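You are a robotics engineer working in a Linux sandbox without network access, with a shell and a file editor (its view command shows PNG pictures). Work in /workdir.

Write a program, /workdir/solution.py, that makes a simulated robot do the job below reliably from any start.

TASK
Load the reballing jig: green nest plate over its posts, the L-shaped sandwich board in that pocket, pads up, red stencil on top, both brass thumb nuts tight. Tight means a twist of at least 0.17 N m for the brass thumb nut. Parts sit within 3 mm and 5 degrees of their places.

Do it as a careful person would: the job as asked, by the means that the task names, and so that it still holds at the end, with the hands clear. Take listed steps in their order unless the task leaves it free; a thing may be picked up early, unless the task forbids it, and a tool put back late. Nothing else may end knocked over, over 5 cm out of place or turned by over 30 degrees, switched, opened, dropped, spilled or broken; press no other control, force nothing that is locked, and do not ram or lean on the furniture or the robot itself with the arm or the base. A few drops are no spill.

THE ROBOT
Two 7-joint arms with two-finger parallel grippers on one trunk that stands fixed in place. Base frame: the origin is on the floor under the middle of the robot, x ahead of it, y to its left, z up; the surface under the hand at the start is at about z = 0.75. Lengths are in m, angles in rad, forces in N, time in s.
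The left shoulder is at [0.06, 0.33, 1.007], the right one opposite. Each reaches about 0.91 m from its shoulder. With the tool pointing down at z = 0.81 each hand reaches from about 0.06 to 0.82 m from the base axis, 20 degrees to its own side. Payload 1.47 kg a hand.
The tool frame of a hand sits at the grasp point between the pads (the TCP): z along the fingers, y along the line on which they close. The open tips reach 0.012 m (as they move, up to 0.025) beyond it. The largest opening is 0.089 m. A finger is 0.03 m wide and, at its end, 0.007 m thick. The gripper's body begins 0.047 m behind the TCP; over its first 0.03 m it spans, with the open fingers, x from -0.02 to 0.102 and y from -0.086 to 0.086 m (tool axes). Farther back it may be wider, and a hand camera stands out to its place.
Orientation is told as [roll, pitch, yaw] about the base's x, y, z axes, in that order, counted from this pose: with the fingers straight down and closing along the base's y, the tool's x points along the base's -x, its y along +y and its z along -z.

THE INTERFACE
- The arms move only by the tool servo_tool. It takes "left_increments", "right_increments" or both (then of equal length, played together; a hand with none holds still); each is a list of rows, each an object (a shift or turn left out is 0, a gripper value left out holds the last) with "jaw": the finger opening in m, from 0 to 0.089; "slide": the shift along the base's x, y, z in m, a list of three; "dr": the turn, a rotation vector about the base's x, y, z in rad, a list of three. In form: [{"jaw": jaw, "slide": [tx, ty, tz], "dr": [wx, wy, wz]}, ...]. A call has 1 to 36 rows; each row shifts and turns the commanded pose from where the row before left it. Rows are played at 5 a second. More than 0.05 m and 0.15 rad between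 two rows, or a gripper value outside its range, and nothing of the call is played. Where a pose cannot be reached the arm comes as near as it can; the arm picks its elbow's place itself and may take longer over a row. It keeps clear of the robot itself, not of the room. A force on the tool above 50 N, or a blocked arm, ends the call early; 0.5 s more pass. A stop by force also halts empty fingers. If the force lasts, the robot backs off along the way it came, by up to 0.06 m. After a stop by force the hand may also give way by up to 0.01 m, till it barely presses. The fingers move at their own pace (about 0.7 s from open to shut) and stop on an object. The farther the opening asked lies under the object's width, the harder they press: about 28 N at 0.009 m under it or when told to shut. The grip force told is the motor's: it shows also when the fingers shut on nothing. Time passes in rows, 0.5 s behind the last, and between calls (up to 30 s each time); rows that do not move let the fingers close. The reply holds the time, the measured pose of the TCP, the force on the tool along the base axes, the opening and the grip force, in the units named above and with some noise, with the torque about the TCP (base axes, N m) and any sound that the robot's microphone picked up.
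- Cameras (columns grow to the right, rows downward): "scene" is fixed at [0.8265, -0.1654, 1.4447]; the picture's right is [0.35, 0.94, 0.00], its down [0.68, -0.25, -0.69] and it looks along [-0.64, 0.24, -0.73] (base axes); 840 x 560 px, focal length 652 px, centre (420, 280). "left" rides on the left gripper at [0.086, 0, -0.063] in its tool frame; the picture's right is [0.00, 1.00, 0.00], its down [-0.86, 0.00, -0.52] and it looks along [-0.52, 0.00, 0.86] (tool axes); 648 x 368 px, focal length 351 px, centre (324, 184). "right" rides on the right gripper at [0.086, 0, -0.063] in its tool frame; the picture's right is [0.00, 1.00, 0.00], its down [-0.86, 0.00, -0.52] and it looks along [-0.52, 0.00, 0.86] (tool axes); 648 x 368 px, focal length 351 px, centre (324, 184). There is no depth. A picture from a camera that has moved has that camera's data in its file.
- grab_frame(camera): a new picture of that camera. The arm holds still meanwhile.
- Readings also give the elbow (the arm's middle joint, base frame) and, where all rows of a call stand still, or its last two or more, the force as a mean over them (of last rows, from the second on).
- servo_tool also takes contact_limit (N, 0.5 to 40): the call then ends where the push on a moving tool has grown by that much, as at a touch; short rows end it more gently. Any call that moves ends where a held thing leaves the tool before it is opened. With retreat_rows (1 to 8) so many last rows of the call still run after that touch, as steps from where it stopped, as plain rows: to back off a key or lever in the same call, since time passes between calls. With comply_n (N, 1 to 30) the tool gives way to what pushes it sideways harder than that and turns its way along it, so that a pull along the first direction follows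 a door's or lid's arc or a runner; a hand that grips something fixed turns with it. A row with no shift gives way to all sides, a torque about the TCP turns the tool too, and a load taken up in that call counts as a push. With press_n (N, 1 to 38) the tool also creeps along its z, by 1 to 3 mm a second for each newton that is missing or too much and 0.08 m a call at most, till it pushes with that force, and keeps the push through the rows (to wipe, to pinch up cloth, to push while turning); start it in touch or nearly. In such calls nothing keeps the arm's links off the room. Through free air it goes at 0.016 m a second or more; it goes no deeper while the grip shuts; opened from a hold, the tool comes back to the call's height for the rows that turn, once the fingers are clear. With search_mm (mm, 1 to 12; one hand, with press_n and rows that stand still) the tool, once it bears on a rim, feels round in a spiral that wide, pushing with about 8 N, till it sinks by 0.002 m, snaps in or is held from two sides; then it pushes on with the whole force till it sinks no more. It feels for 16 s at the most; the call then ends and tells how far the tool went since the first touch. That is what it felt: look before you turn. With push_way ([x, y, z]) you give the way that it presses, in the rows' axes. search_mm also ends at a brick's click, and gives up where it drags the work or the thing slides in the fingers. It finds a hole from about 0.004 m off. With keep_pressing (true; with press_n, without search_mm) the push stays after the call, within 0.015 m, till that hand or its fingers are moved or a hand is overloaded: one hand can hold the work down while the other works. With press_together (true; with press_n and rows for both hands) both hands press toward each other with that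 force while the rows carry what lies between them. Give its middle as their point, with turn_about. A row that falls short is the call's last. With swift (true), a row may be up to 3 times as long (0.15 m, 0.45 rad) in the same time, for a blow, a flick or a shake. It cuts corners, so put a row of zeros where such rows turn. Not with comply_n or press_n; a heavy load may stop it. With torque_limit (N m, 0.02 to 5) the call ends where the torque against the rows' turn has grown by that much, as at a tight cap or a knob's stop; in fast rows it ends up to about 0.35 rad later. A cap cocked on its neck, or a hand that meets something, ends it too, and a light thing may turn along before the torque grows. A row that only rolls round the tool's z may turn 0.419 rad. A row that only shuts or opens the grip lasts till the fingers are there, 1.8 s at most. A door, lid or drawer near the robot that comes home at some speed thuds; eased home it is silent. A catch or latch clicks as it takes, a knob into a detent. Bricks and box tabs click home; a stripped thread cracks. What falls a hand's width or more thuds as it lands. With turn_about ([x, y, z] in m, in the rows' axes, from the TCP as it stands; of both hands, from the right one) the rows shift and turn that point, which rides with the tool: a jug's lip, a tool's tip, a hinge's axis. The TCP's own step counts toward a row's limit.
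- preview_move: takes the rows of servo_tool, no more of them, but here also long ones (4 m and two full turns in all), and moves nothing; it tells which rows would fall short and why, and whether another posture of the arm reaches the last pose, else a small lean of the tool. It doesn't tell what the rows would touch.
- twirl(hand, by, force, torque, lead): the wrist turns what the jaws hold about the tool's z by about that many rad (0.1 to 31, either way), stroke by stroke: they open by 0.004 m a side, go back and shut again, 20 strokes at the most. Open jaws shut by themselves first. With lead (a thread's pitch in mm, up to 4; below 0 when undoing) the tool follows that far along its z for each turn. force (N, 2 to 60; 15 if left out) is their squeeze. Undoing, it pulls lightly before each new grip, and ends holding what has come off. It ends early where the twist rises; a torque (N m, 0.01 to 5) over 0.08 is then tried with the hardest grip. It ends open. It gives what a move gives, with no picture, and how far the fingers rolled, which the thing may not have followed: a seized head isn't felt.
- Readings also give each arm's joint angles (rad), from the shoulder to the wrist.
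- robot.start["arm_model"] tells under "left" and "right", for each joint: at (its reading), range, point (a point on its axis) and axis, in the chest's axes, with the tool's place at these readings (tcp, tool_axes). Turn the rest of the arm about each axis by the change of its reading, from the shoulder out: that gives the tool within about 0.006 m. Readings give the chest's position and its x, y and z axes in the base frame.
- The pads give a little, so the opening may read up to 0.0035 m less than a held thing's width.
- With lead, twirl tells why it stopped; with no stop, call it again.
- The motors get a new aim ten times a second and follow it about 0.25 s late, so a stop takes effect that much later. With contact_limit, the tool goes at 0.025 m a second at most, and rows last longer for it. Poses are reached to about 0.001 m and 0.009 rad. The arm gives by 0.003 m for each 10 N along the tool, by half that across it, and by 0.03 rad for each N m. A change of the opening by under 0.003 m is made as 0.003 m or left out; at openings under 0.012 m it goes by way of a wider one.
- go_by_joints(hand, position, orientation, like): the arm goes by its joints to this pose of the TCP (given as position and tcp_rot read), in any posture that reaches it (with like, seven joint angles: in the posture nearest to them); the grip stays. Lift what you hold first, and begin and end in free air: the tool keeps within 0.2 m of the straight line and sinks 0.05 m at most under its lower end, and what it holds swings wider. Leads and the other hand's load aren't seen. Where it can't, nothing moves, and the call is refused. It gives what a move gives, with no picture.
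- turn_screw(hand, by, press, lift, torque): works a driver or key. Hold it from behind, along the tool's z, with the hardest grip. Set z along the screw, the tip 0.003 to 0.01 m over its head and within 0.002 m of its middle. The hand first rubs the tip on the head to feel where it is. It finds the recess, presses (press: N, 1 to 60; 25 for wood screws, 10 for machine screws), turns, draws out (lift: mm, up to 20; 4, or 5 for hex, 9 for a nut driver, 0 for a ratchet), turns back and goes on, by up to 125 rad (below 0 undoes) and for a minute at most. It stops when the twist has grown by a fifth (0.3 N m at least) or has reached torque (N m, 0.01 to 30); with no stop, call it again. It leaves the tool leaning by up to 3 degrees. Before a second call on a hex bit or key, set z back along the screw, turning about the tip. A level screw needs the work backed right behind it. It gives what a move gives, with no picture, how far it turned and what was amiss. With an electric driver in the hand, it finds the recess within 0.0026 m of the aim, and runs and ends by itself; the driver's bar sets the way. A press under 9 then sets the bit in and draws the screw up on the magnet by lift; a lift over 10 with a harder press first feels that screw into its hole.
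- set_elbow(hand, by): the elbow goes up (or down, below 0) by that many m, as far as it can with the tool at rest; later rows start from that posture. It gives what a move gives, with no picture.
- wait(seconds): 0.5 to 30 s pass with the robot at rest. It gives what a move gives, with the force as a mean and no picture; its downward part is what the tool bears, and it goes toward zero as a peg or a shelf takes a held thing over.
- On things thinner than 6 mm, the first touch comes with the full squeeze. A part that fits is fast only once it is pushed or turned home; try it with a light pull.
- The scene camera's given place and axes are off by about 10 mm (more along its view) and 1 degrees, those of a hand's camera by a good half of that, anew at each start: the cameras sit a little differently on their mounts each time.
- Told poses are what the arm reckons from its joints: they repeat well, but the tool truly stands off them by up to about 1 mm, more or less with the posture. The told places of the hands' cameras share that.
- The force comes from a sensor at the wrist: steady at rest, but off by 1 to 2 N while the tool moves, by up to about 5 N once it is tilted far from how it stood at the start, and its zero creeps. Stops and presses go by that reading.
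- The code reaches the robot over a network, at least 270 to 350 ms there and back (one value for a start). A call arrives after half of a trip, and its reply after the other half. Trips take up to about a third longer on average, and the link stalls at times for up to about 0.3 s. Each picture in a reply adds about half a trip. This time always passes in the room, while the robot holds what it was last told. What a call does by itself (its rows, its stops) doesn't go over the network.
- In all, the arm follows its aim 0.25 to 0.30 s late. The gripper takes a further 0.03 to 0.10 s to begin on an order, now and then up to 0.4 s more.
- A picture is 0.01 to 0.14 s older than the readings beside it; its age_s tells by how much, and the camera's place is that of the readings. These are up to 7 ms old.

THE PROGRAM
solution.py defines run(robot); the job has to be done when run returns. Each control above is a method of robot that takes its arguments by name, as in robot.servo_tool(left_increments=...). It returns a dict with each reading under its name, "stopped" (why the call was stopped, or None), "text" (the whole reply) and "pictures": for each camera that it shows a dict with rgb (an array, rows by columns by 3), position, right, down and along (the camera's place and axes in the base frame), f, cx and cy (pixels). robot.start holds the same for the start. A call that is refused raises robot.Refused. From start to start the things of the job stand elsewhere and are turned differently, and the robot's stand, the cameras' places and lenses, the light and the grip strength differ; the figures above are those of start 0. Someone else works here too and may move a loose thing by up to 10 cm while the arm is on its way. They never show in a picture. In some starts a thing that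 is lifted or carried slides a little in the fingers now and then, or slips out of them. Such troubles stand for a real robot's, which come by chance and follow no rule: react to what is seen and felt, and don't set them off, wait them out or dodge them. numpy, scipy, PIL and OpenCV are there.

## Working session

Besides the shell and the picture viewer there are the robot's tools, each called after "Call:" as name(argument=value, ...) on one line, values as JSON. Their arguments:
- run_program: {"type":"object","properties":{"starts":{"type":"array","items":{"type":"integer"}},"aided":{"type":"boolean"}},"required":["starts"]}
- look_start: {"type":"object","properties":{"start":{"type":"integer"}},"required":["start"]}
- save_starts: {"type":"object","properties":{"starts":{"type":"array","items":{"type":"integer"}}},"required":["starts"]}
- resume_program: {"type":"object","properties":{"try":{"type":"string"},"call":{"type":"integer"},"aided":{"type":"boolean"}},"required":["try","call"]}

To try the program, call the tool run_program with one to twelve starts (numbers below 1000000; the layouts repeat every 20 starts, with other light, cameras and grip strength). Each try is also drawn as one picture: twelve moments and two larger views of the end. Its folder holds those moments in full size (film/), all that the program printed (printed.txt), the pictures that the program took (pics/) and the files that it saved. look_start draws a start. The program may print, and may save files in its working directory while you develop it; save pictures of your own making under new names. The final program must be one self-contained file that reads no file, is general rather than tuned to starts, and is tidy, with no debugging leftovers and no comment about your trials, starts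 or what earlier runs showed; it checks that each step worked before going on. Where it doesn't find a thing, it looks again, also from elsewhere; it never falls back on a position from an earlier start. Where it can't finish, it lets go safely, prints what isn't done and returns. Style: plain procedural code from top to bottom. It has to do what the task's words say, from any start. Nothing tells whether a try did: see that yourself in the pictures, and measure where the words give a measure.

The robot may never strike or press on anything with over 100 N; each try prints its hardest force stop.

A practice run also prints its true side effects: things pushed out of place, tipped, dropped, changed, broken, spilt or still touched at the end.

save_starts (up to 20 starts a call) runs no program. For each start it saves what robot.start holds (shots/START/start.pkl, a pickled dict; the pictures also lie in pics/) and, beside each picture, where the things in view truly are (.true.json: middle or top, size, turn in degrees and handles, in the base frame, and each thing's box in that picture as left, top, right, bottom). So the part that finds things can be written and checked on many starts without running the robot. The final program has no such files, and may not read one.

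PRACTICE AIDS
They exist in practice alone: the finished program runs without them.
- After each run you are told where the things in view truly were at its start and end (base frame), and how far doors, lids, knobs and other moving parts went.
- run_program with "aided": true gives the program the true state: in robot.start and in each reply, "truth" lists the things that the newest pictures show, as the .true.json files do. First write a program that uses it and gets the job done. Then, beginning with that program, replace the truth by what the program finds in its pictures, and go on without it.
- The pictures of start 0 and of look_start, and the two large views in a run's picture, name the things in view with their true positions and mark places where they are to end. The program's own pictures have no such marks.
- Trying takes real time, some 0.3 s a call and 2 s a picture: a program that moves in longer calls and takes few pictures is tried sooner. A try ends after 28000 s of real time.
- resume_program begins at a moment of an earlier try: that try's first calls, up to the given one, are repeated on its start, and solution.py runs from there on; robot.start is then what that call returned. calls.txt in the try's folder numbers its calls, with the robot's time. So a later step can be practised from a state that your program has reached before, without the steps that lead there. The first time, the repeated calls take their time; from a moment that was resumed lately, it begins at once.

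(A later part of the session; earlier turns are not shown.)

View /workdir/v/a.png

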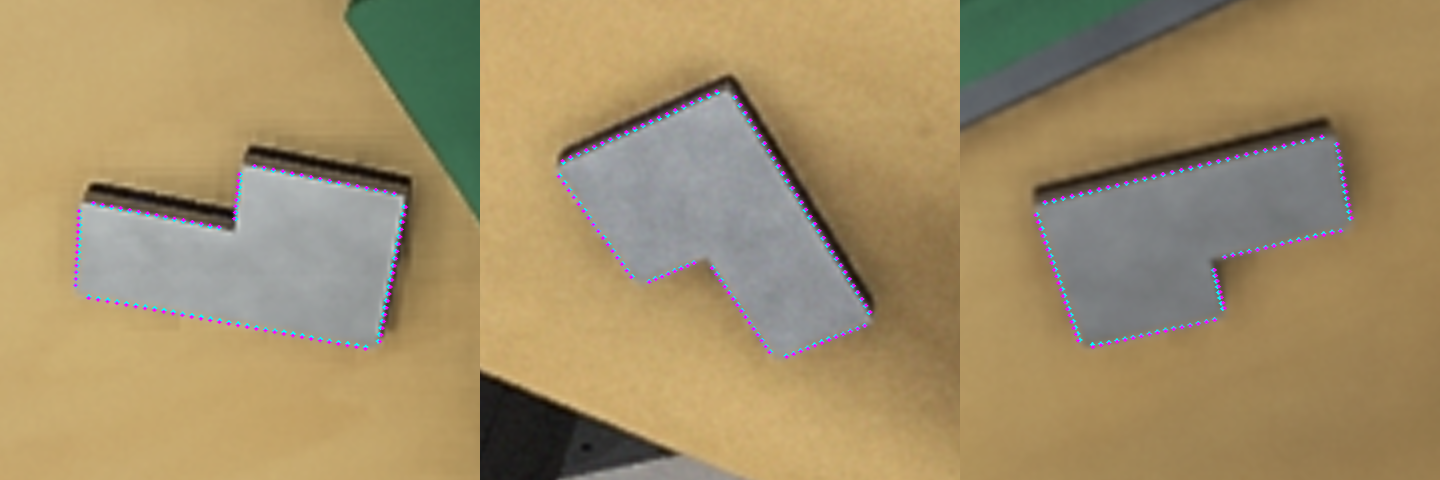

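```bash
cd /workdir && wc -l src/*.py && cat src/a_geom.py src/b_vision.py
```

```text
  144 src/a_geom.py
  359 src/b_vision.py
  157 src/c_motion.py
  117 src/d_look.py
  201 src/e_find.py
  401 src/f_handle.py
  316 src/g_load.py
 1695 total
"""Load the reballing jig: nest plate, sandwich board, stencil, then two thumb nuts.

Things are found by colour and measured by fitting their known outlines to the
edges in the pictures. Poses are 4 x 4 matrices in the base frame. A thing's own
frame lies in the middle of its underside, with x toward its large hole, thick
post or wide end. A hand's frame lies at its TCP, with z up along the fingers, y
along their closing line and the camera on the -x side.
"""
import math
from itertools import product

import cv2
import numpy as np
from scipy.ndimage import map_coordinates
from scipy.spatial.transform import Rotation

HANDS = ("left", "right")
SIDE = {"left": 1, "right": -1}
TABLE = 0.75
SHOULDER = {"left": np.array([0.06, 0.33, 1.007]), "right": np.array([0.06, -0.33, 1.007])}
CAMERA_ON_HAND = np.array([-0.086, 0.0, 0.063])

# Length, width and height of each kind of thing. The shield is what an upturned board shows.
SIZE = {"jig": (0.106, 0.074, 0.018), "nest": (0.100, 0.056, 0.011), "stencil": (0.100, 0.056, 0.008),
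        "board": (0.046, 0.030, 0.0046), "shield": (0.046, 0.030, 0.0046), "nut": (0.024, 0.024, 0.014)}
# The boxes that each kind of thing is made of, as two corners in mm.
SOLIDS = {"jig": [(-53, -37, 0, 53, 37, 18), (34, -5, 0, 44, 5, 47), (-43, -4, 0, -35, 4, 47)],
          "nest": [(-50, -28, 0, 50, 28, 6.2), (29, -28, 0, 50, 28, 11), (-50, -28, 0, -29, 28, 11),
                   (-25.5, 15.5, 0, 25.5, 17.5, 8.2), (23.5, -17.5, 0, 25.5, 17.5, 8.2),
                   (-3.5, -17.5, 0, 25.5, -15.5, 8.2), (-3.5, -17.5, 0, -1.5, -3.5, 8.2),
                   (-25.5, -5.5, 0, -1.5, -3.5, 8.2), (-25.5, -5.5, 0, -23.5, 17.5, 8.2)],
          "board": [(-23, -3, 0, 23, 15, 4.6), (-1, -15, 0, 23, 0, 4.6)],
          "stencil": [(-50, -28, 0, 50, 28, 8)],
          "nut": [(-12, -12, 4.5, 12, 12, 14), (-7, -7, 0, 7, 7, 4.5)]}
# The height of the middle of what the fingers grip, in each kind's frame.
MIDDLE = {"jig": 0.009, "nest": 0.0055, "board": 0.0023, "shield": 0.0023, "stencil": 0.004, "nut": 0.00925}
POST_X = 0.039
POST_TOP = 0.047
# Where each thing belongs, in the jig's frame.
SEAT = {"jig": (0, 0, 0), "nest": (0, 0, 0.018), "board": (0, 0, 0.024), "stencil": (0, 0, 0.029),
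        "nut 1": (POST_X, 0, 0.037), "nut 2": (-POST_X, 0, 0.037)}

state = {}


# ---------------------------------------------------------------- geometry

def frame(position=(0, 0, 0), turn=(0, 0, 0)):
    """The pose with this position and rotation vector."""
    pose = np.eye(4)
    pose[:3, :3] = Rotation.from_rotvec(turn).as_matrix()
    pose[:3, 3] = position
    return pose


def level(x, y, z, yaw):
    return frame((x, y, z), (0, 0, yaw))


def shifted(pose, shift):
    return frame(shift) @ pose


def apply(pose, points):
    return np.asarray(points) @ pose[:3, :3].T + pose[:3, 3]


def between(a, b):
    """Pose b as seen from pose a."""
    return np.linalg.inv(a) @ b


def turn_of(pose):
    return Rotation.from_matrix(pose[:3, :3]).as_rotvec()


def yaw_of(pose):
    return math.atan2(-pose[0, 1], pose[1, 1])


def tilt_of(pose):
    return math.acos(np.clip(pose[2, 2], -1, 1))


def wrap(angle):
    return (angle + math.pi) % (2 * math.pi) - math.pi


def is_reversed(a, b):
    return abs(wrap(yaw_of(a) - yaw_of(b))) > math.pi / 2


def gap(a, b):
    """The level distance between two poses."""
    return float(np.linalg.norm(a[:2, 3] - b[:2, 3]))


def at_height(pose, height):
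    return shifted(pose, [0, 0, height - pose[2, 3]])


def kind_of(name):
    return name.split()[0]


def boxes_of(name, pose, margin=(0, 0, 0)):
    """A thing in this pose as boxes (pose, low corner, high corner), grown by a margin."""
    return [(pose, solid[:3] - margin, solid[3:] + margin) for solid in np.array(SOLIDS[kind_of(name)]) / 1000]


def corners_of(name, pose):
    """A thing's outermost points: the corners of its boxes, or points round a nut's rims."""
    if kind_of(name) == "nut":
        return apply(pose, [(high[0] * math.cos(turn), high[0] * math.sin(turn), z)
                            for _, low, high in boxes_of(name, pose) for z in (low[2], high[2])
                            for turn in np.arange(16) * math.pi / 8])
    return apply(pose, [corner for _, low, high in boxes_of(name, pose) for corner in product(*zip(low, high))])


def crossing(starts, ways, box):
    """After how many of their ways these lines enter a box and leave it. One that misses it leaves first."""
    pose, low, high = box
    starts, ways = apply(np.linalg.inv(pose), starts), ways @ pose[:3, :3] + 1e-12
    a, b = (low - starts) / ways, (high - starts) / ways
    return np.minimum(a, b).max(axis=-1), np.maximum(a, b).min(axis=-1)


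def covered(eye, points, boxes):
    """Which points have one of the boxes between them and the eye."""
    hidden = np.zeros(len(points), bool)
    for box in boxes:
        enter, leave = crossing(eye, points - eye, box)
        hidden |= (enter < leave) & (enter > 0) & (enter < 0.99)
    return hidden


def room_under(points, up, boxes, floor=TABLE):
    """How far points can sink against the way up before one meets a box or the floor; below 0 if they must rise."""
    room = (points[:, 2].min() - floor) / up[2]
    for box in boxes:
        enter, leave = crossing(points, up, box)
        room = min(room, -leave[enter < leave].max(initial=-1))
    return room


# ---------------------------------------------------------------- outlines

def straight_edge(a, b, count, top, foot, margin=2.5):
    """Samples (x, y, outward normal, top z, foot z) in mm; the solid lies to the left of a -> b."""
    a, b = np.array(a, float), np.array(b, float)
    length = np.linalg.norm(b - a)
    way = (b - a) / length
    points = a + np.linspace(margin, length - margin, count)[:, None] * way
    return np.c_[points, np.tile([way[1], -way[0], top, foot], (count, 1))]


def round_edge(x, radius, count, top, foot, side):
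    angle = np.arange(count) * 2 * math.pi / count
    normal = np.c_[np.cos(angle), np.sin(angle)]
    return np.c_[radius * normal + [x, 0], side * normal, np.tile([top, foot], (count, 1))]


def polygon_edges(corners, spacing, top, foot, margin):
    ends = zip(corners, corners[1:] + corners[:1])
    return [straight_edge(a, b, round(math.dist(a, b) / spacing), top, foot, margin) for a, b in ends]


def plate_edges(top, middle_top, middle_width):
    edges = [round_edge(39, 5.3, 24, top, top, -1), round_edge(-39, 3.3, 16, top, top, -1)]
    for s in (1, -1):
        x, y, middle = s * 49.6, s * 27.65, s * middle_width / 2
        edges += [straight_edge((x, -y), (x, y), 24, top, 0.3),
                  straight_edge((x, y), (s * 29, y), 8, top, 0.3),
                  straight_edge((-s * 29, y), (-x, y), 8, top, 0.3),
                  straight_edge((s * 29, middle), (-s * 29, middle), 20, middle_top, 0.3, 5)]
    return edges


def make_outlines():
    window = polygon_edges([(-29, -21), (-29, 21), (29, 21), (29, -21)], 3.6, 7.9, math.nan, 6)
    edges = {
        "jig": polygon_edges([(-52.3, -36.6), (52.3, -36.6), (52.3, 36.6), (-52.3, 36.6)], 2.6, 17.5, 17.0, 4),
        "nest": plate_edges(10.9, 6.2, 54.3),
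        "stencil": plate_edges(7.9, 7.9, 55.2) + window,
        "board": polygon_edges([(-23, -3), (-1, -3), (-1, -15), (23, -15), (23, 15), (-23, 15)], 1.5, 4.6, 2.0, 2.0),
        "shield": polygon_edges([(-23, -15), (23, -15), (23, 15), (-1, 15), (-1, 3), (-23, 3)], 1.5, 4.6, 4.6, 2.0),
        "nut": [round_edge(0, 3.7, 24, 14, 14, -1), round_edge(0, 11.75, 60, 13.8, 4.5, 1)],
        "nut from below": [round_edge(0, 3.7, 24, 0, 0, -1), round_edge(0, 11.75, 60, 4.7, 14, 1)],
    }
    return {kind: np.vstack(parts) * [1e-3, 1e-3, 1, 1, 1e-3, 1e-3] for kind, parts in edges.items()}


def slopes(rings):
    return [(tilt * math.cos(way), tilt * math.sin(way), 0) for tilt, count in rings
            for way in np.arange(count) * 2 * math.pi / count]


OUTLINE = make_outlines()
# The part of the board's face by whose pads it is known: half its length and width, and the L within that.
FACE, FACE_STEP = np.array([0.022, 0.014]), 0.0004
ON_FACE = np.float32([[x > 0 or y > -2 for x in np.linspace(-22, 22, 111)] for y in np.linspace(-14, 14, 71)])
# Slopes to try for a thing that has fallen, as rotation vectors; a nut may lie any way up.
SLOPES = slopes(((0, 1), (0.3, 6), (0.6, 12), (0.9, 16)))
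NUT_SLOPES = slopes(((0, 1), (0.4, 6), (0.8, 10), (1.2, 12), (1.57, 16), (2.1, 10), (2.6, 6), (math.pi, 1)))
WOOD = np.array([190, 160, 106], np.float32)
# Mixes of red, green and blue that are high on a thing and low on what lies round it.
MIX = {"jig": (-0.5, 0, 0.5), "nest": (-0.643, 1, -0.357), "stencil": (0.643, -1, 0.357),
       "board": (-0.26, -0.51, 0.47), "shield": (-0.35, 0, 0.7), "nut": (0, 0.66, -1), "bright": (0.13, 0.13, 0.13)}
# How far a fit may shift and turn a thing about its own axes.
LYING = np.array([0.05, 0.05, 1e-6, 1e-6, 1e-6, 0.5])
LEVEL = np.array([0.05, 0.05, 0.003, 1e-6, 1e-6, 0.5])
LOOSE = np.array([0.05, 0.05, 0.02, 0.2, 0.2, 0.5])
SHIFTED = np.array([0.003, 0.003, 0.003, 1e-6, 1e-6, 0.02])


# ---------------------------------------------------------------- pictures

def make_view(camera, picture):
    """A picture with its colours scaled so that the bench always looks the same."""
    rgb = picture["rgb"].astype(np.float32)
    few = rgb[::3, ::3].reshape(-1, 3) + 1
    r, g, b = few.T
    wood = (r > 60) & (g > 0.62 * r) & (g < 0.99 * r) & (b > 0.35 * g) & (b < 0.82 * g)
    if wood.mean() > 0.05:
        rgb = rgb * (WOOD / np.median(few[wood], axis=0))
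    axes = np.array([picture["right"], picture["down"], picture["along"]]).T
    told = frame(picture["position"], Rotation.from_matrix(axes).as_rotvec())
    return {"camera": camera, "rgb": rgb, "told": told, "f": picture["f"], "layers": {}, "covers": [],
            "centre": np.array([picture["cx"], picture["cy"]]) - 0.5}


def camera_pose(view):
    return view["told"] @ state["camera error"][view["camera"]]


def colour_mask(view, kind):
    rgb = cv2.GaussianBlur(view["rgb"], (0, 0), 0.8)
    r, g, b = np.moveaxis(rgb / (rgb.mean(axis=2, keepdims=True) + 10), 2, 0)
    green = g - 0.643 * r - 0.357 * b
    grey = (b - r > -0.15) & (b - r < 0.35) & (abs(green) < 0.1) & (rgb.mean(axis=2) > 45)
    mask = {"nest": green > 0.18,
            "stencil": green < -0.35,
            "board": (b - np.maximum(r, g) > 0.16) & (green < 0.18),
            "nut": (0.66 * g - b > 0.14) & (green > -0.35) & (green < 0.18) & (r > g - 0.1),
            "bench": (0.66 * g - b < 0.14) & (abs(green) < 0.15) & (b - r < -0.33),
            "jig": grey, "shield": grey}[kind]
    return mask.astype(np.uint8)


def layer(view, name, mask=False, fill=1):
    """One mix of a view's colours, or a colour mask, with dark spots up to fill pixels wide filled in."""
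    key = name, mask, fill
    if key not in view["layers"]:
        image = np.float32(colour_mask(view, name)) if mask else view["rgb"] @ np.float32(MIX[name])
        brush = cv2.getStructuringElement(cv2.MORPH_ELLIPSE, (fill, fill))
        view["layers"][key] = cv2.morphologyEx(cv2.GaussianBlur(image, (0, 0), 0.8), cv2.MORPH_CLOSE, brush)
    return view["layers"][key]


def sample(image, pixels):
    return map_coordinates(image, [pixels[..., 1], pixels[..., 0]], order=1, mode="nearest")


def project(view, points):
    """Pixels of points that are given in the camera's frame."""
    return points[:, :2] / np.maximum(points[:, 2:], 1e-3) * view["f"] + view["centre"]


def on_plane(view, pixels, plane):
    """Where the rays through these pixels meet the x-y plane of a pose, in that pose's frame."""
    camera = between(plane, camera_pose(view))
    rays = np.c_[(pixels - view["centre"]) / view["f"], np.ones(len(pixels))] @ camera[:3, :3].T
    return camera[:2, 3] - rays[:, :2] * camera[2, 3] / np.minimum(rays[:, 2:], -1e-3)


def along_ray(view, pose, height):
    """A pose moved along the camera's line of sight to this height."""
    ray = pose[:3, 3] - camera_pose(view)[:3, 3]
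    return shifted(pose, ray * (height - pose[2, 3]) / ray[2])


def pixels_per_metre(view, pose):
    return view["f"] / max(math.dist(camera_pose(view)[:3, 3], pose[:3, 3]), 0.08)


def find_edges(view, kind, pose, reach, covers=()):
    """Search across the projected outline, up to reach pixels, for the thing's edge."""
    camera = camera_pose(view)
    to_camera = between(camera, pose)
    eye = between(pose, camera)[:3, 3]
    below = kind == "nut" and eye[2] < MIDDLE["nut"]
    outline = OUTLINE["nut from below" if below else kind]
    outward = np.c_[outline[:, 2:4], np.zeros(len(outline))]
    facing = ((eye[:2] - outline[:, :2]) * outline[:, 2:4]).sum(axis=1)
    wall_seen = facing > 0
    points = np.c_[outline[:, :2], np.where(wall_seen, np.nan_to_num(outline[:, 5]), outline[:, 4])]
    pixels = project(view, apply(to_camera, points))
    along = project(view, apply(to_camera, points + 1e-4 * np.cross([0, 0, 1], outward))) - pixels
    along /= np.linalg.norm(along, axis=1)[:, None] + 1e-12
    normal = np.c_[-along[:, 1], along[:, 0]] * (-1 if below else 1)
    rows, columns = view["rgb"].shape[:2]
    seen = (pixels > 4).all(axis=1) & (pixels < [columns - 5, rows - 5]).all(axis=1)
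    seen &= ~covered(camera[:3, 3], apply(pose, points), view["covers"] + list(covers))
    if kind in ("nest", "stencil") and view["camera"] in HANDS:
        # Walls that are seen at a graze, and those of the window, are too dark to show their foot.
        seen &= ~(wall_seen & ((facing < 0.22 * eye[2]) | np.isnan(outline[:, 5])))

    steps = np.arange(-reach - 1, reach + 1.01, 0.5)
    grid = (pixels[:, None, None] + normal[:, None, None] * steps[None, None, :, None]
            + along[:, None, None] * np.array([-1.5, 0, 1.5])[None, :, None, None])
    pad_rows = int(0.005 * view["f"] / max(to_camera[2, 3], 0.08)) | 1 if kind == "board" else 1
    profile = sample(layer(view, kind, fill=pad_rows), grid).mean(axis=1)
    if kind == "nut":
        bore = np.hypot(outline[:, 0], outline[:, 1]) < 0.006
        profile[bore] = sample(layer(view, "bright"), grid[bore]).mean(axis=1)
        # The rim shows no edge where the collar lies in line with it.
        seen &= bore | np.greater(*crossing(eye, points - eye, boxes_of(kind, np.eye(4))[1]))
    mask = layer(view, kind, True, pad_rows)
    inside, outside = (sample(mask, grid[:, 1, 2:-2] + way * normal[:, None]) for way in (-2, 2.5))
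    drop, steps = profile[:, :-2] - profile[:, 2:], steps[1:-1]
    before, peak, after = drop[:, :-2], drop[:, 1:-1], drop[:, 2:]
    merit = np.where((peak >= before) & (peak >= after), peak, 0) * np.exp(-0.5 * (steps[1:-1] / reach) ** 2)
    merit *= (0.15 + inside) * (1.15 - outside)
    best = np.arange(len(outline)), merit.argmax(axis=1)
    bend = np.minimum(before[best] - 2 * peak[best] + after[best], -1e-6)
    offset = steps[1:-1][best[1]] + 0.25 * (before[best] - after[best]) / bend
    found = seen & (merit[best] > 0) & (peak[best] > 2.0)
    offset = np.where(found, offset, 0)
    return {"points": points, "normal": normal, "pixels": pixels + normal * offset[:, None],
            "offset": offset, "seen": seen, "found": found}


def edge_errors(view, pose, edges):
    """Pixel errors of the found edges, and their change with the thing's and the camera's pose."""
    found = edges["found"]
    points, normal = edges["points"][found], edges["normal"][found]
    to_camera = between(camera_pose(view), pose)
    ahead = apply(to_camera, points)
    error = ((project(view, ahead) - edges["pixels"][found]) * normal).sum(axis=1)
    slope = np.c_[normal, -(normal * ahead[:, :2]).sum(axis=1) / ahead[:, 2]] * view["f"] / ahead[:, 2:]
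    own = slope @ to_camera[:3, :3]
    return error, np.c_[own, np.cross(points, own)], -np.c_[slope, np.cross(ahead, slope)]


def fit(views, kind, guess, freedom=LYING, reaches=(10, 5, 3, 2.5), covers=()):
    """Fit a thing's outline to one or more views. Gives the pose and the share of its outline that agrees."""
    freedom = freedom * [1, 1, 1, 1, 1, 1e-6 if kind == "nut" else 1]
    slack = 0.00035 * pixels_per_metre(views[0], guess)
    change, pose = np.zeros(6), guess
    for reach in reaches:
        seen = [(view, find_edges(view, kind, pose, reach, covers)) for view in views]
        for _ in range(4):
            error, slope, _ = map(np.concatenate, zip(*(edge_errors(view, pose, edges) for view, edges in seen)))
            weighted = slope.T / (1 + (error / max(0.5, slack, reach / 5)) ** 2)
            change -= np.linalg.solve(weighted @ slope + np.diag(freedom ** -2.0),
                                      weighted @ error + change / freedom ** 2)
            pose = guess @ frame(change[:3], change[3:])
    seen = [find_edges(view, kind, pose, 3, covers) for view in views]
    agreed = sum((edges["found"] & (abs(edges["offset"]) < max(1.3, 2 * slack))).sum() for edges in seen)
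    return pose, agreed / sum(max(edges["seen"].sum(), 30) for edges in seen)


def best_fit(fits):
    return max(fits, key=lambda item: item[1], default=(None, 0))


def face_image(view, pose, half, step):
    """The log of the brightness on the plane of the board's face, up to half (x, y) from its middle."""
    corner = between(camera_pose(view), pose @ frame((-half[0], -half[1], SIZE["board"][2])))
    lens = np.array([[view["f"], 0, view["centre"][0]], [0, view["f"], view["centre"][1]], [0, 0, 1]])
    size = [round(2 * reach / step) + 1 for reach in half]
    face = cv2.warpPerspective(layer(view, "bright"), lens @ (corner[:3, [0, 1, 3]] * [step, step, 1]), size,
                               flags=cv2.INTER_LINEAR | cv2.WARP_INVERSE_MAP, borderMode=cv2.BORDER_REPLICATE)
    return np.log(2 + face)


def pad_pattern(view, pose):
    """The fine pattern on the board's top face as a view shows it, with light and shade taken out."""
    face = face_image(view, pose, FACE, FACE_STEP)
    fine = face - cv2.GaussianBlur(face * ON_FACE, (0, 0), 5) / (cv2.GaussianBlur(ON_FACE, (0, 0), 5) + 1e-9)
    fine = cv2.GaussianBlur(fine * ON_FACE, (0, 0), 0.7) * ON_FACE
    return fine.ravel() / (np.linalg.norm(fine) + 1e-9)


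def match_pads(view, guess, reach):
    """Slide a pose up to reach along its face to where the pads match best. Gives the match and the pose."""
    step = 2 * FACE_STEP
    pattern = cv2.GaussianBlur(state["pads"].reshape(ON_FACE.shape), (0, 0), 1.5)[::2, ::2]
    image = face_image(view, guess, FACE + reach, step)
    image = cv2.GaussianBlur(image - cv2.GaussianBlur(image, (0, 0), 2.5), (0, 0), 0.7)
    _, match, _, place = cv2.minMaxLoc(cv2.matchTemplate(image, pattern, cv2.TM_CCOEFF_NORMED))
    return match, guess @ frame((place[0] * step - reach, place[1] * step - reach, 0))


def fit_pads(view, guesses, reach=0.004):
    """Fit the board's pose by its pads as they were seen on the bench. Gives the pose and a share, as fit does."""
    eye = camera_pose(view)[:3, 3]
    matches = [match_pads(view, shifted(guess, depth * (guess[:3, 3] - eye)), reach)
               for guess in guesses for depth in ((0, -0.05, 0.05) if len(guesses) < 10 else (0,))]
    steps = np.diag([2e-4] * 3 + [1e-2] * 3)
    fits = []
    for _, pose in sorted(matches, key=lambda item: -item[0])[:8]:
        for _ in range(12):
            changes = [pad_pattern(view, pose @ frame(*np.split(step, 2)))
                       - pad_pattern(view, pose @ frame(*np.split(-step, 2))) for step in steps]
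            terms = np.c_[np.transpose(changes), state["pads"]]
            solved = np.linalg.lstsq(terms, -pad_pattern(view, pose), rcond=None)[0]
            pose = pose @ frame(*np.split(2 * steps @ solved[:6], 2))
        fits.append((pose, max(0, pad_pattern(view, pose) @ state["pads"]) ** 2.5))
    return best_fit(fits)


def triangulate(views, fits):
    """One pose and share from a fit in each view: turned like the best, and where the lines of sight meet."""
    pose, share = best_fit(fits)
    good = [(camera_pose(view)[:3, 3], own[:3, 3]) for view, (own, agreed) in zip(views, fits) if agreed > share / 2]
    if len(good) < 2:
        return pose, share / 2
    across = [np.eye(3) - np.outer(point - eye, point - eye) / math.dist(point, eye) ** 2 for eye, point in good]
    place = np.linalg.solve(sum(across), sum(part @ eye for part, (eye, _) in zip(across, good)))
    return shifted(pose, place - pose[:3, 3]), share


def blobs(view, kind, height):
    """The patches of a kind's colour: each one's contour, and a level pose at its middle and this height."""
    scale = view["f"] / (camera_pose(view)[2, 3] - height) * 0.8
    brush = np.ones((max(3, int(0.004 * scale) | 1),) * 2, np.uint8)
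    cleaning = cv2.MORPH_OPEN if kind in ("jig", "shield") else cv2.MORPH_CLOSE
    mask = cv2.morphologyEx(colour_mask(view, kind), cleaning, brush)
    traced = cv2.findContours(mask, cv2.RETR_EXTERNAL, cv2.CHAIN_APPROX_NONE)[0]
    contours = [contour[:, 0].astype(float) for contour in traced]
    return [(contour, level(*on_plane(view, contour, frame((0, 0, height))).mean(axis=0), height, 0))
            for contour in contours if len(contour) >= 20]


def lay_on(view, kind, contour, plane):
    """The pose on a plane in which a thing would have this contour, and how badly its size agrees; or None."""
    length, width, top = SIZE[kind]
    ground = on_plane(view, contour, plane @ frame((0, 0, top * (1.0 if kind == "jig" else 0.6))))
    centre, sides, angle = cv2.minAreaRect(ground.astype(np.float32))
    if not (0.7 * length < max(sides) < 1.15 * length + 0.015 and 0.6 * width < min(sides) < 1.15 * width + 0.015):
        return None
    yaw = math.radians(angle) + (math.pi / 2 if sides[1] > sides[0] else 0)
    return math.hypot(max(sides) - length - top / 3, min(sides) - width - top / 3), plane @ level(*centre, 0, yaw)


def fit_turned(views, kind, guess, freedom):
    """The best fit among the turns that a thing's contour leaves open."""
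    turns = {"nut": [0], "jig": [0], "board": np.arange(12) * math.pi / 6}.get(kind, [0, math.pi])
    span = 0.008 * pixels_per_metre(views[0], guess)
    reaches = (max(5, round(span)), max(4, round(span / 2)), 3, 2.5)
    return best_fit(fit(views, kind, guess @ level(0, 0, 0, turn), freedom, reaches) for turn in turns)


def detect(view, kind, height):
    """Every thing of this kind that a view shows lying level at this height, as (pose, share)."""
    laid = [lay_on(view, kind, contour, middle) for contour, middle in blobs(view, kind, height)]
    fits = [fit_turned([view], kind, guess, LEVEL) for _, guess in filter(None, laid)]
    return [(along_ray(view, pose, height), share) for pose, share in fits]


def matched_blobs(views, kind):
    """The patches of a kind's colour that several views show, as (view, contour, level pose at the middle)."""
    patches = [(view, contour, middle) for view in views for contour, middle in blobs(view, kind, TABLE)]
    matched = []
    for view, contour, middle in patches:
        heights = TABLE + np.arange(0.002, 0.07, 0.002)
        misses = [sum(min([0.02] + [gap(along_ray(view, middle, height), along_ray(other, place, height))
                                    for seen_in, _, place in patches if seen_in is other]) for other in views)
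                  for height in heights]
        if min(misses) < 0.03:
            matched.append((view, contour, along_ray(view, middle, heights[np.argmin(misses)])))
    return matched


def above_bench(kind, pose, share):
    """A fit, with its share lessened where it has the thing reach into the bench."""
    return pose, share - 100 * max(0, TABLE - 0.0015 - corners_of(kind, pose)[:, 2].min())


def detect_askew(views, kind, covers):
    """The things of this kind that views from several sides show at any slope and height, as (pose, share).

    A slanting board is known by its pads. Till those have been seen it hasn't been lifted, and so it lies flat.
    """
    found, flat = [], kind == "board" and state["pads"] is None
    for view, contour, middle in matched_blobs(views, kind):
        planes = [middle @ frame(turn=slope) @ frame((0, 0, -MIDDLE[kind])) for slope in SLOPES]
        planes = [at_height(middle, TABLE)] if flat else planes
        laid = sorted(filter(None, (lay_on(view, kind, contour, plane) for plane in planes)), key=lambda item: item[0])
        if not laid or any(share > 0.8 and gap(pose, middle) < 0.015 for pose, share in found):
            continue
        if kind == "nut":
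            guesses = [middle @ frame(turn=slope) @ frame((0, 0, -MIDDLE[kind])) for slope in NUT_SLOPES]
            fits = [fit(views, kind, guess, LOOSE, (8, 4, 2.5), covers) for guess in guesses]
            found.append(best_fit(above_bench(kind, pose, share) for pose, share in fits))
        elif kind == "board" and not flat:
            guesses = [plane @ level(0, 0, 0, yaw) for plane in planes for yaw in np.arange(48) * math.pi / 24]
            pose, _ = fit_pads(view, guesses, 0.016)
            found.append(triangulate(views, [fit_pads(other, [pose], 0.008) for other in views]))
        else:
            found.append(best_fit(fit_turned(views, kind, guess, LYING if flat else LOOSE) for _, guess in laid[:12]))
    return found
```

```bash
cd /workdir && cat src/c_motion.py src/d_look.py
```

```text
# ---------------------------------------------------------------- moving

CARRY_HEIGHT = 0.84
CRUISE_HEIGHT = 0.90
WIDE_OPEN = 0.089
UP = np.array([0.0, 0.0, 1.0])
# Where the left hand waits, and other places from which it may get there by its joints.
PARKING = ((0.33, 0.42, 1.08), (0.38, 0.16, 0.97), (0.55, 0.33, 1.15))


def note(reply):
    state["reply"] = reply
    return reply


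def reading(hand, name):
    return state["reply"][f"{hand}_{name}"]


def hand_pose(hand):
    """The hand's pose, in the frame that its own pictures are told in."""
    turn = Rotation.from_euler("xyz", reading(hand, "tcp_rot")).as_rotvec()
    return frame(reading(hand, "position") + state["offset"][hand], turn)


def tip_depth(opening):
    """How far the finger tips reach below the TCP."""
    return math.sqrt(0.055 ** 2 - (opening / 2 - 0.0095) ** 2) - 0.030


def bearing(hand, pose):
    x, y = pose[:2, 3] - SHOULDER[hand][:2]
    return math.atan2(y, x)


def wrist_roll(hand, pose):
    """The last joint's angle that a pose needs, counted like the yaw."""
    return wrap(yaw_of(pose) - bearing(hand, pose) - math.pi)


def strain(hand, pose):
    """Near 0 for an easy pose of the arm; over 1 for one that it can't be trusted to reach."""
    x, y, z = apply(pose, [0, 0, 0.247]) - SHOULDER[hand]
    stretch = math.hypot(math.hypot(x, y) - 0.076, z)
    return max((stretch - 0.42) / 0.215, (0.48 - math.hypot(x, y)) / 0.25, abs(wrist_roll(hand, pose)) - 1.85, 0)


def play(hand, rows, **options):
    for first in range(0, len(rows), 36):
        reply = note(state["robot"].servo_tool(**{hand + "_increments": rows[first:first + 36]}, **options))
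        if reply["stopped"]:
            break
    return reply


def move(hand, goal, opening=None, step=0.035, **options):
    """Go straight to a pose; the wrist turns the way round that keeps it within its range."""
    start = hand_pose(hand)
    roll = reading(hand, "joint angles")[6] * SIDE[hand]
    roll += wrap(wrist_roll(hand, start) - roll)
    swing = wrist_roll(hand, goal) - roll + bearing(hand, goal) - bearing(hand, start)
    leans = [turn_of(level(0, 0, 0, -yaw_of(pose)) @ pose) for pose in (start, goal)]
    way = goal[:3, 3] - start[:3, 3]
    count = max(1, math.ceil(np.linalg.norm(way) / step), math.ceil(math.hypot(swing, math.dist(*leans)) / 0.13))
    turns = [level(0, 0, 0, yaw_of(start) + swing * part) @ frame(turn=leans[0] + (leans[1] - leans[0]) * part)
             for part in np.linspace(0, 1, count + 1)]
    rows = [{"slide": (way / count).tolist(), "dr": turn_of(b @ a.T).tolist()} for a, b in zip(turns, turns[1:])]
    if opening is not None:
        rows[0]["jaw"] = opening
    return play(hand, rows + [{"slide": [0, 0, 0]}], **options)


def align(hand, goal):
    """Go to a near pose and take out what the servo leaves over."""
    for _ in range(4):
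        move(hand, goal, step=0.01)
        left_over = between(goal, hand_pose(hand))
        if np.linalg.norm(left_over[:2, 3]) < 0.0004 and np.linalg.norm(turn_of(left_over)) < 0.008:
            break


def rise(hand, by, step=0.02, up=UP, **options):
    count = max(1, math.ceil(abs(by) / step))
    return play(hand, [{"slide": (up * by / count).tolist()}] * count + [{"slide": [0, 0, 0]}], **options)


def lower(hand, height, force, step=0.002, up=UP):
    """Go down to a height, or till something is touched. Gives the height reached."""
    rise(hand, (height - hand_pose(hand)[2, 3]) / up[2], step, up, contact_limit=force)
    return hand_pose(hand)[2, 3]


def set_opening(hand, opening):
    play(hand, [{"jaw": opening}])
    play(hand, [{"slide": [0, 0, 0]}])
    return reading(hand, "grip_width")


def park(hand):
    """Take a hand out of the way and out of the scene camera's view, with its arm in an easy posture."""
    if hand in state["parked"]:
        return
    here = hand_pose(hand)
    if here[2, 3] < CRUISE_HEIGHT:
        rise(hand, CRUISE_HEIGHT - here[2, 3])
    places = np.array(PARKING) * [1, SIDE[hand], 1]
    heading = bearing(hand, frame(places[0]))
    for place in places:
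        move(hand, level(*place, bearing(hand, frame(place)) + math.pi))
        try:
            note(state["robot"].go_by_joints(hand=hand, position=places[0].tolist(),
                                             orientation=[0, 0, wrap(heading + math.pi)],
                                             like=[-SIDE[hand] * heading, -0.6, 0, 2.3, 0, 1.5, 0]))
            break
        except state["robot"].Refused:
            print(f"The {hand} arm can't unwind from here.")
    else:
        move(hand, level(*places[0], heading + math.pi))
    state["parked"].add(hand)


def safe_height():
    """The height at which a hand, with what it holds, passes over the kit."""
    held = state["holding"]["name"] if state["holding"] else None
    top = max(corners_of(name, pose)[:, 2].max() for name, pose in state["things"].items() if name != held)
    return max(CARRY_HEIGHT, top + 0.035)


def pass_over(hand, goal, opening):
    """Go up, across and gently down to a pose. Tells whether nothing stopped the hand."""
    state["parked"].discard(hand)
    here = hand_pose(hand)
    height = safe_height() if state["holding"] or gap(here, goal) < 0.05 else CRUISE_HEIGHT
    if here[2, 3] < height - 0.005 and rise(hand, height - here[2, 3])["stopped"]:
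        return False
    if move(hand, at_height(goal, max(height, goal[2, 3])), opening)["stopped"]:
        return False
    return goal[2, 3] > height - 0.001 or not move(hand, goal, step=0.005, contact_limit=10)["stopped"]


def is_at(hand, goal):
    left_over = between(goal, hand_pose(hand))
    return np.linalg.norm(left_over[:3, 3]) < 0.006 and np.linalg.norm(turn_of(left_over)) < 0.05


def travel(hand, goal, opening=None):
    """Take a hand to a pose, with the other one out of the way. Tells whether it got there."""
    park(HANDS[hand == "left"])
    if not pass_over(hand, goal, opening):
        return False
    if is_at(hand, goal):
        return True
    print(f"The {hand} arm falls short; it starts anew from an easy posture.")
    park(hand)
    return pass_over(hand, goal, opening) and is_at(hand, goal)


# ---------------------------------------------------------------- looking

GRID_STEP = 0.004
BENCH_GRID = np.array([[(x, y, TABLE) for y in np.arange(-0.56, 0.56, GRID_STEP)]
                       for x in np.arange(0.12, 0.92, GRID_STEP)])
# The views for calibrating a hand's camera: the wrist's roll, the hand's height and its offset to the side.
CALIBRATION_VIEWS = ((2.4, 0.93, 0), (1.2, 0.85, 0), (0, 0.92, 0.06), (0, 0.92, -0.06),
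                     (-1.2, 0.93, 0), (-2.4, 0.85, 0))


def look(camera):
    """A new view. What a hand's fingers hide is marked in it, and the bare bench that it shows is remembered."""
    view = make_view(camera, state["robot"].grab_frame(camera=camera)["pictures"][camera])
    if camera in HANDS:
        state["offset"][camera] += view["told"][:3, 3] - apply(hand_pose(camera), CAMERA_ON_HAND)
        opening = reading(camera, "grip_width")
        for side in (1, -1):
            low, high = sorted(side * (opening / 2 + reach) for reach in (0.001, 0.03))
            view["covers"].append((hand_pose(camera), np.array([-0.017, low, -tip_depth(opening) - 0.001]),
                                   np.array([0.017, high, 0.05])))
        pixels = project(view, apply(np.linalg.inv(camera_pose(view)), BENCH_GRID.reshape(-1, 3)))
        inside = (pixels > 0).all(axis=1) & (pixels < view["rgb"].shape[1::-1]).all(axis=1)
        state["bare"] |= (inside & (sample(layer(view, "bench", True), pixels) > 0.9)).reshape(BENCH_GRID.shape[:2])
    return view


def seat_of(name):
    return state["things"]["jig"] @ frame(SEAT[name])


def top_of_stack():
    """The largest thing that is seen from above on the jig."""
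    return [name for name in ("jig", "nest", "stencil") if name in state["loaded"]][-1]


def stack_covers(jig):
    """Boxes round the posts and the nuts on them."""
    nuts = [name for name in state["loaded"] if kind_of(name) == "nut"]
    return boxes_of("jig", jig)[1:] + [box for name in nuts for box in boxes_of(name, jig @ frame(SEAT[name]))]


def viewpoint(hand, target, height, yaw):
    """The easiest pose near this yaw from which a hand's camera has the target well in sight."""
    back = 0.3 * (height - CARRY_HEIGHT)
    poses = [level(*target[:2, 3], height, yaw + turn) @ frame((-back, 0, 0)) for turn in (0, 0.35, -0.35, 0.7, -0.7)]
    for pull in np.arange(0, 0.3, 0.02):
        for pose in poses:
            toward = np.append(np.array([0.45, SHOULDER[hand][1] / 2]) - pose[:2, 3], 0)
            pose = shifted(pose, pull * toward / np.linalg.norm(toward))
            if strain(hand, pose) < 0.95:
                return pose
    return pose


def nearer_hand(pose):
    return min(HANDS, key=lambda hand: abs(math.dist(pose[:2, 3], SHOULDER[hand][:2]) - 0.45))


def calibrate(hand, limit):
    """Find how the hand's camera sits on its mount, from views of one plate that agree to within limit pixels."""
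    name = min(("nest", "stencil"), key=lambda name: math.dist(state["things"][name][:2, 3], SHOULDER[hand][:2]))
    target, fits = state["things"][name], []
    for roll, height, aside in CALIBRATION_VIEWS:
        yaw = bearing(hand, target) + math.pi + roll
        travel(hand, viewpoint(hand, level(*target[:3, 3], yaw) @ frame((0, aside, 0)), height, yaw), WIDE_OPEN)
        view = look(hand)
        pose, share = best_fit(fit([view], name, pose, LOOSE) for pose, _ in detect(view, name, target[2, 3]))
        if share < 0.6:
            return False
        if not fits:
            target = level(*pose[:2, 3], target[2, 3], yaw_of(pose))
        fits.append((view, pose))

    # A view may take one end of the plate for the other, so most of them decide.
    if sum(is_reversed(pose, target) for _, pose in fits) > len(fits) / 2:
        target = target @ level(0, 0, 0, math.pi)
    seen = [(view, find_edges(view, name, pose @ level(0, 0, 0, math.pi * is_reversed(pose, target)), 2.5))
            for view, pose in fits]
    spread = np.array([0.02] * 3 + [0.03] * 3 + [1.0] * 3)
    change, guess = np.zeros(9), target
    for tolerance in (20, 10, 5, 2, 1, 0.5, 0.5, 0.5):
        terms = [edge_errors(view, target, edges) for view, edges in seen]
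        error = np.concatenate([term[0] for term in terms])
        slope = np.vstack([np.c_[by_camera, by_thing[:, [0, 1, 5]]] for _, by_thing, by_camera in terms])
        weighted = slope.T / (1 + (error / tolerance) ** 2)
        change -= np.linalg.solve(weighted @ slope + np.diag(spread ** -2.0), weighted @ error + change / spread ** 2)
        state["camera error"][hand] = frame(change[:3], change[3:6])
        target = guess @ level(change[6], change[7], 0, change[8])
    worst = max(np.median(abs(term[0])) for term in terms)
    print(f"The {hand} camera fits its views to {worst:.2f} px.")
    if worst > limit:
        state["camera error"][hand] = np.eye(4)
        return False
    state["things"][name] = target
    return True


def thick_post_ahead(view, jig):
    """Above 0 where the post on the jig's +x side shows the edges of the thick shank."""
    camera = camera_pose(view)
    eye = between(jig, camera)[:3, 3]
    heights = np.linspace(0.021, 0.032, 12)
    vote = 0.0
    for side in (1, -1):
        foot = np.array([side * POST_X, 0, 0])
        across = np.cross(eye - foot, [0, 0, 1])
        across /= np.linalg.norm(across)
        offsets = np.arange(-0.007, 0.00701, 0.00025)
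        points = foot + offsets[:, None, None] * across + heights[None, :, None] * np.array([0, 0, 1])
        pixels = project(view, apply(between(camera, jig), points.reshape(-1, 3)))
        profile = sample(layer(view, "bright"), pixels)
        steps = abs(np.gradient(np.log(profile.reshape(len(offsets), -1) + 5).mean(axis=1)))
        wide, narrow = (steps[abs(abs(offsets) - radius) < 0.0007].mean() for radius in (0.005, 0.003))
        vote += side * (wide - narrow) / (wide + narrow + 0.002)
    return vote
```

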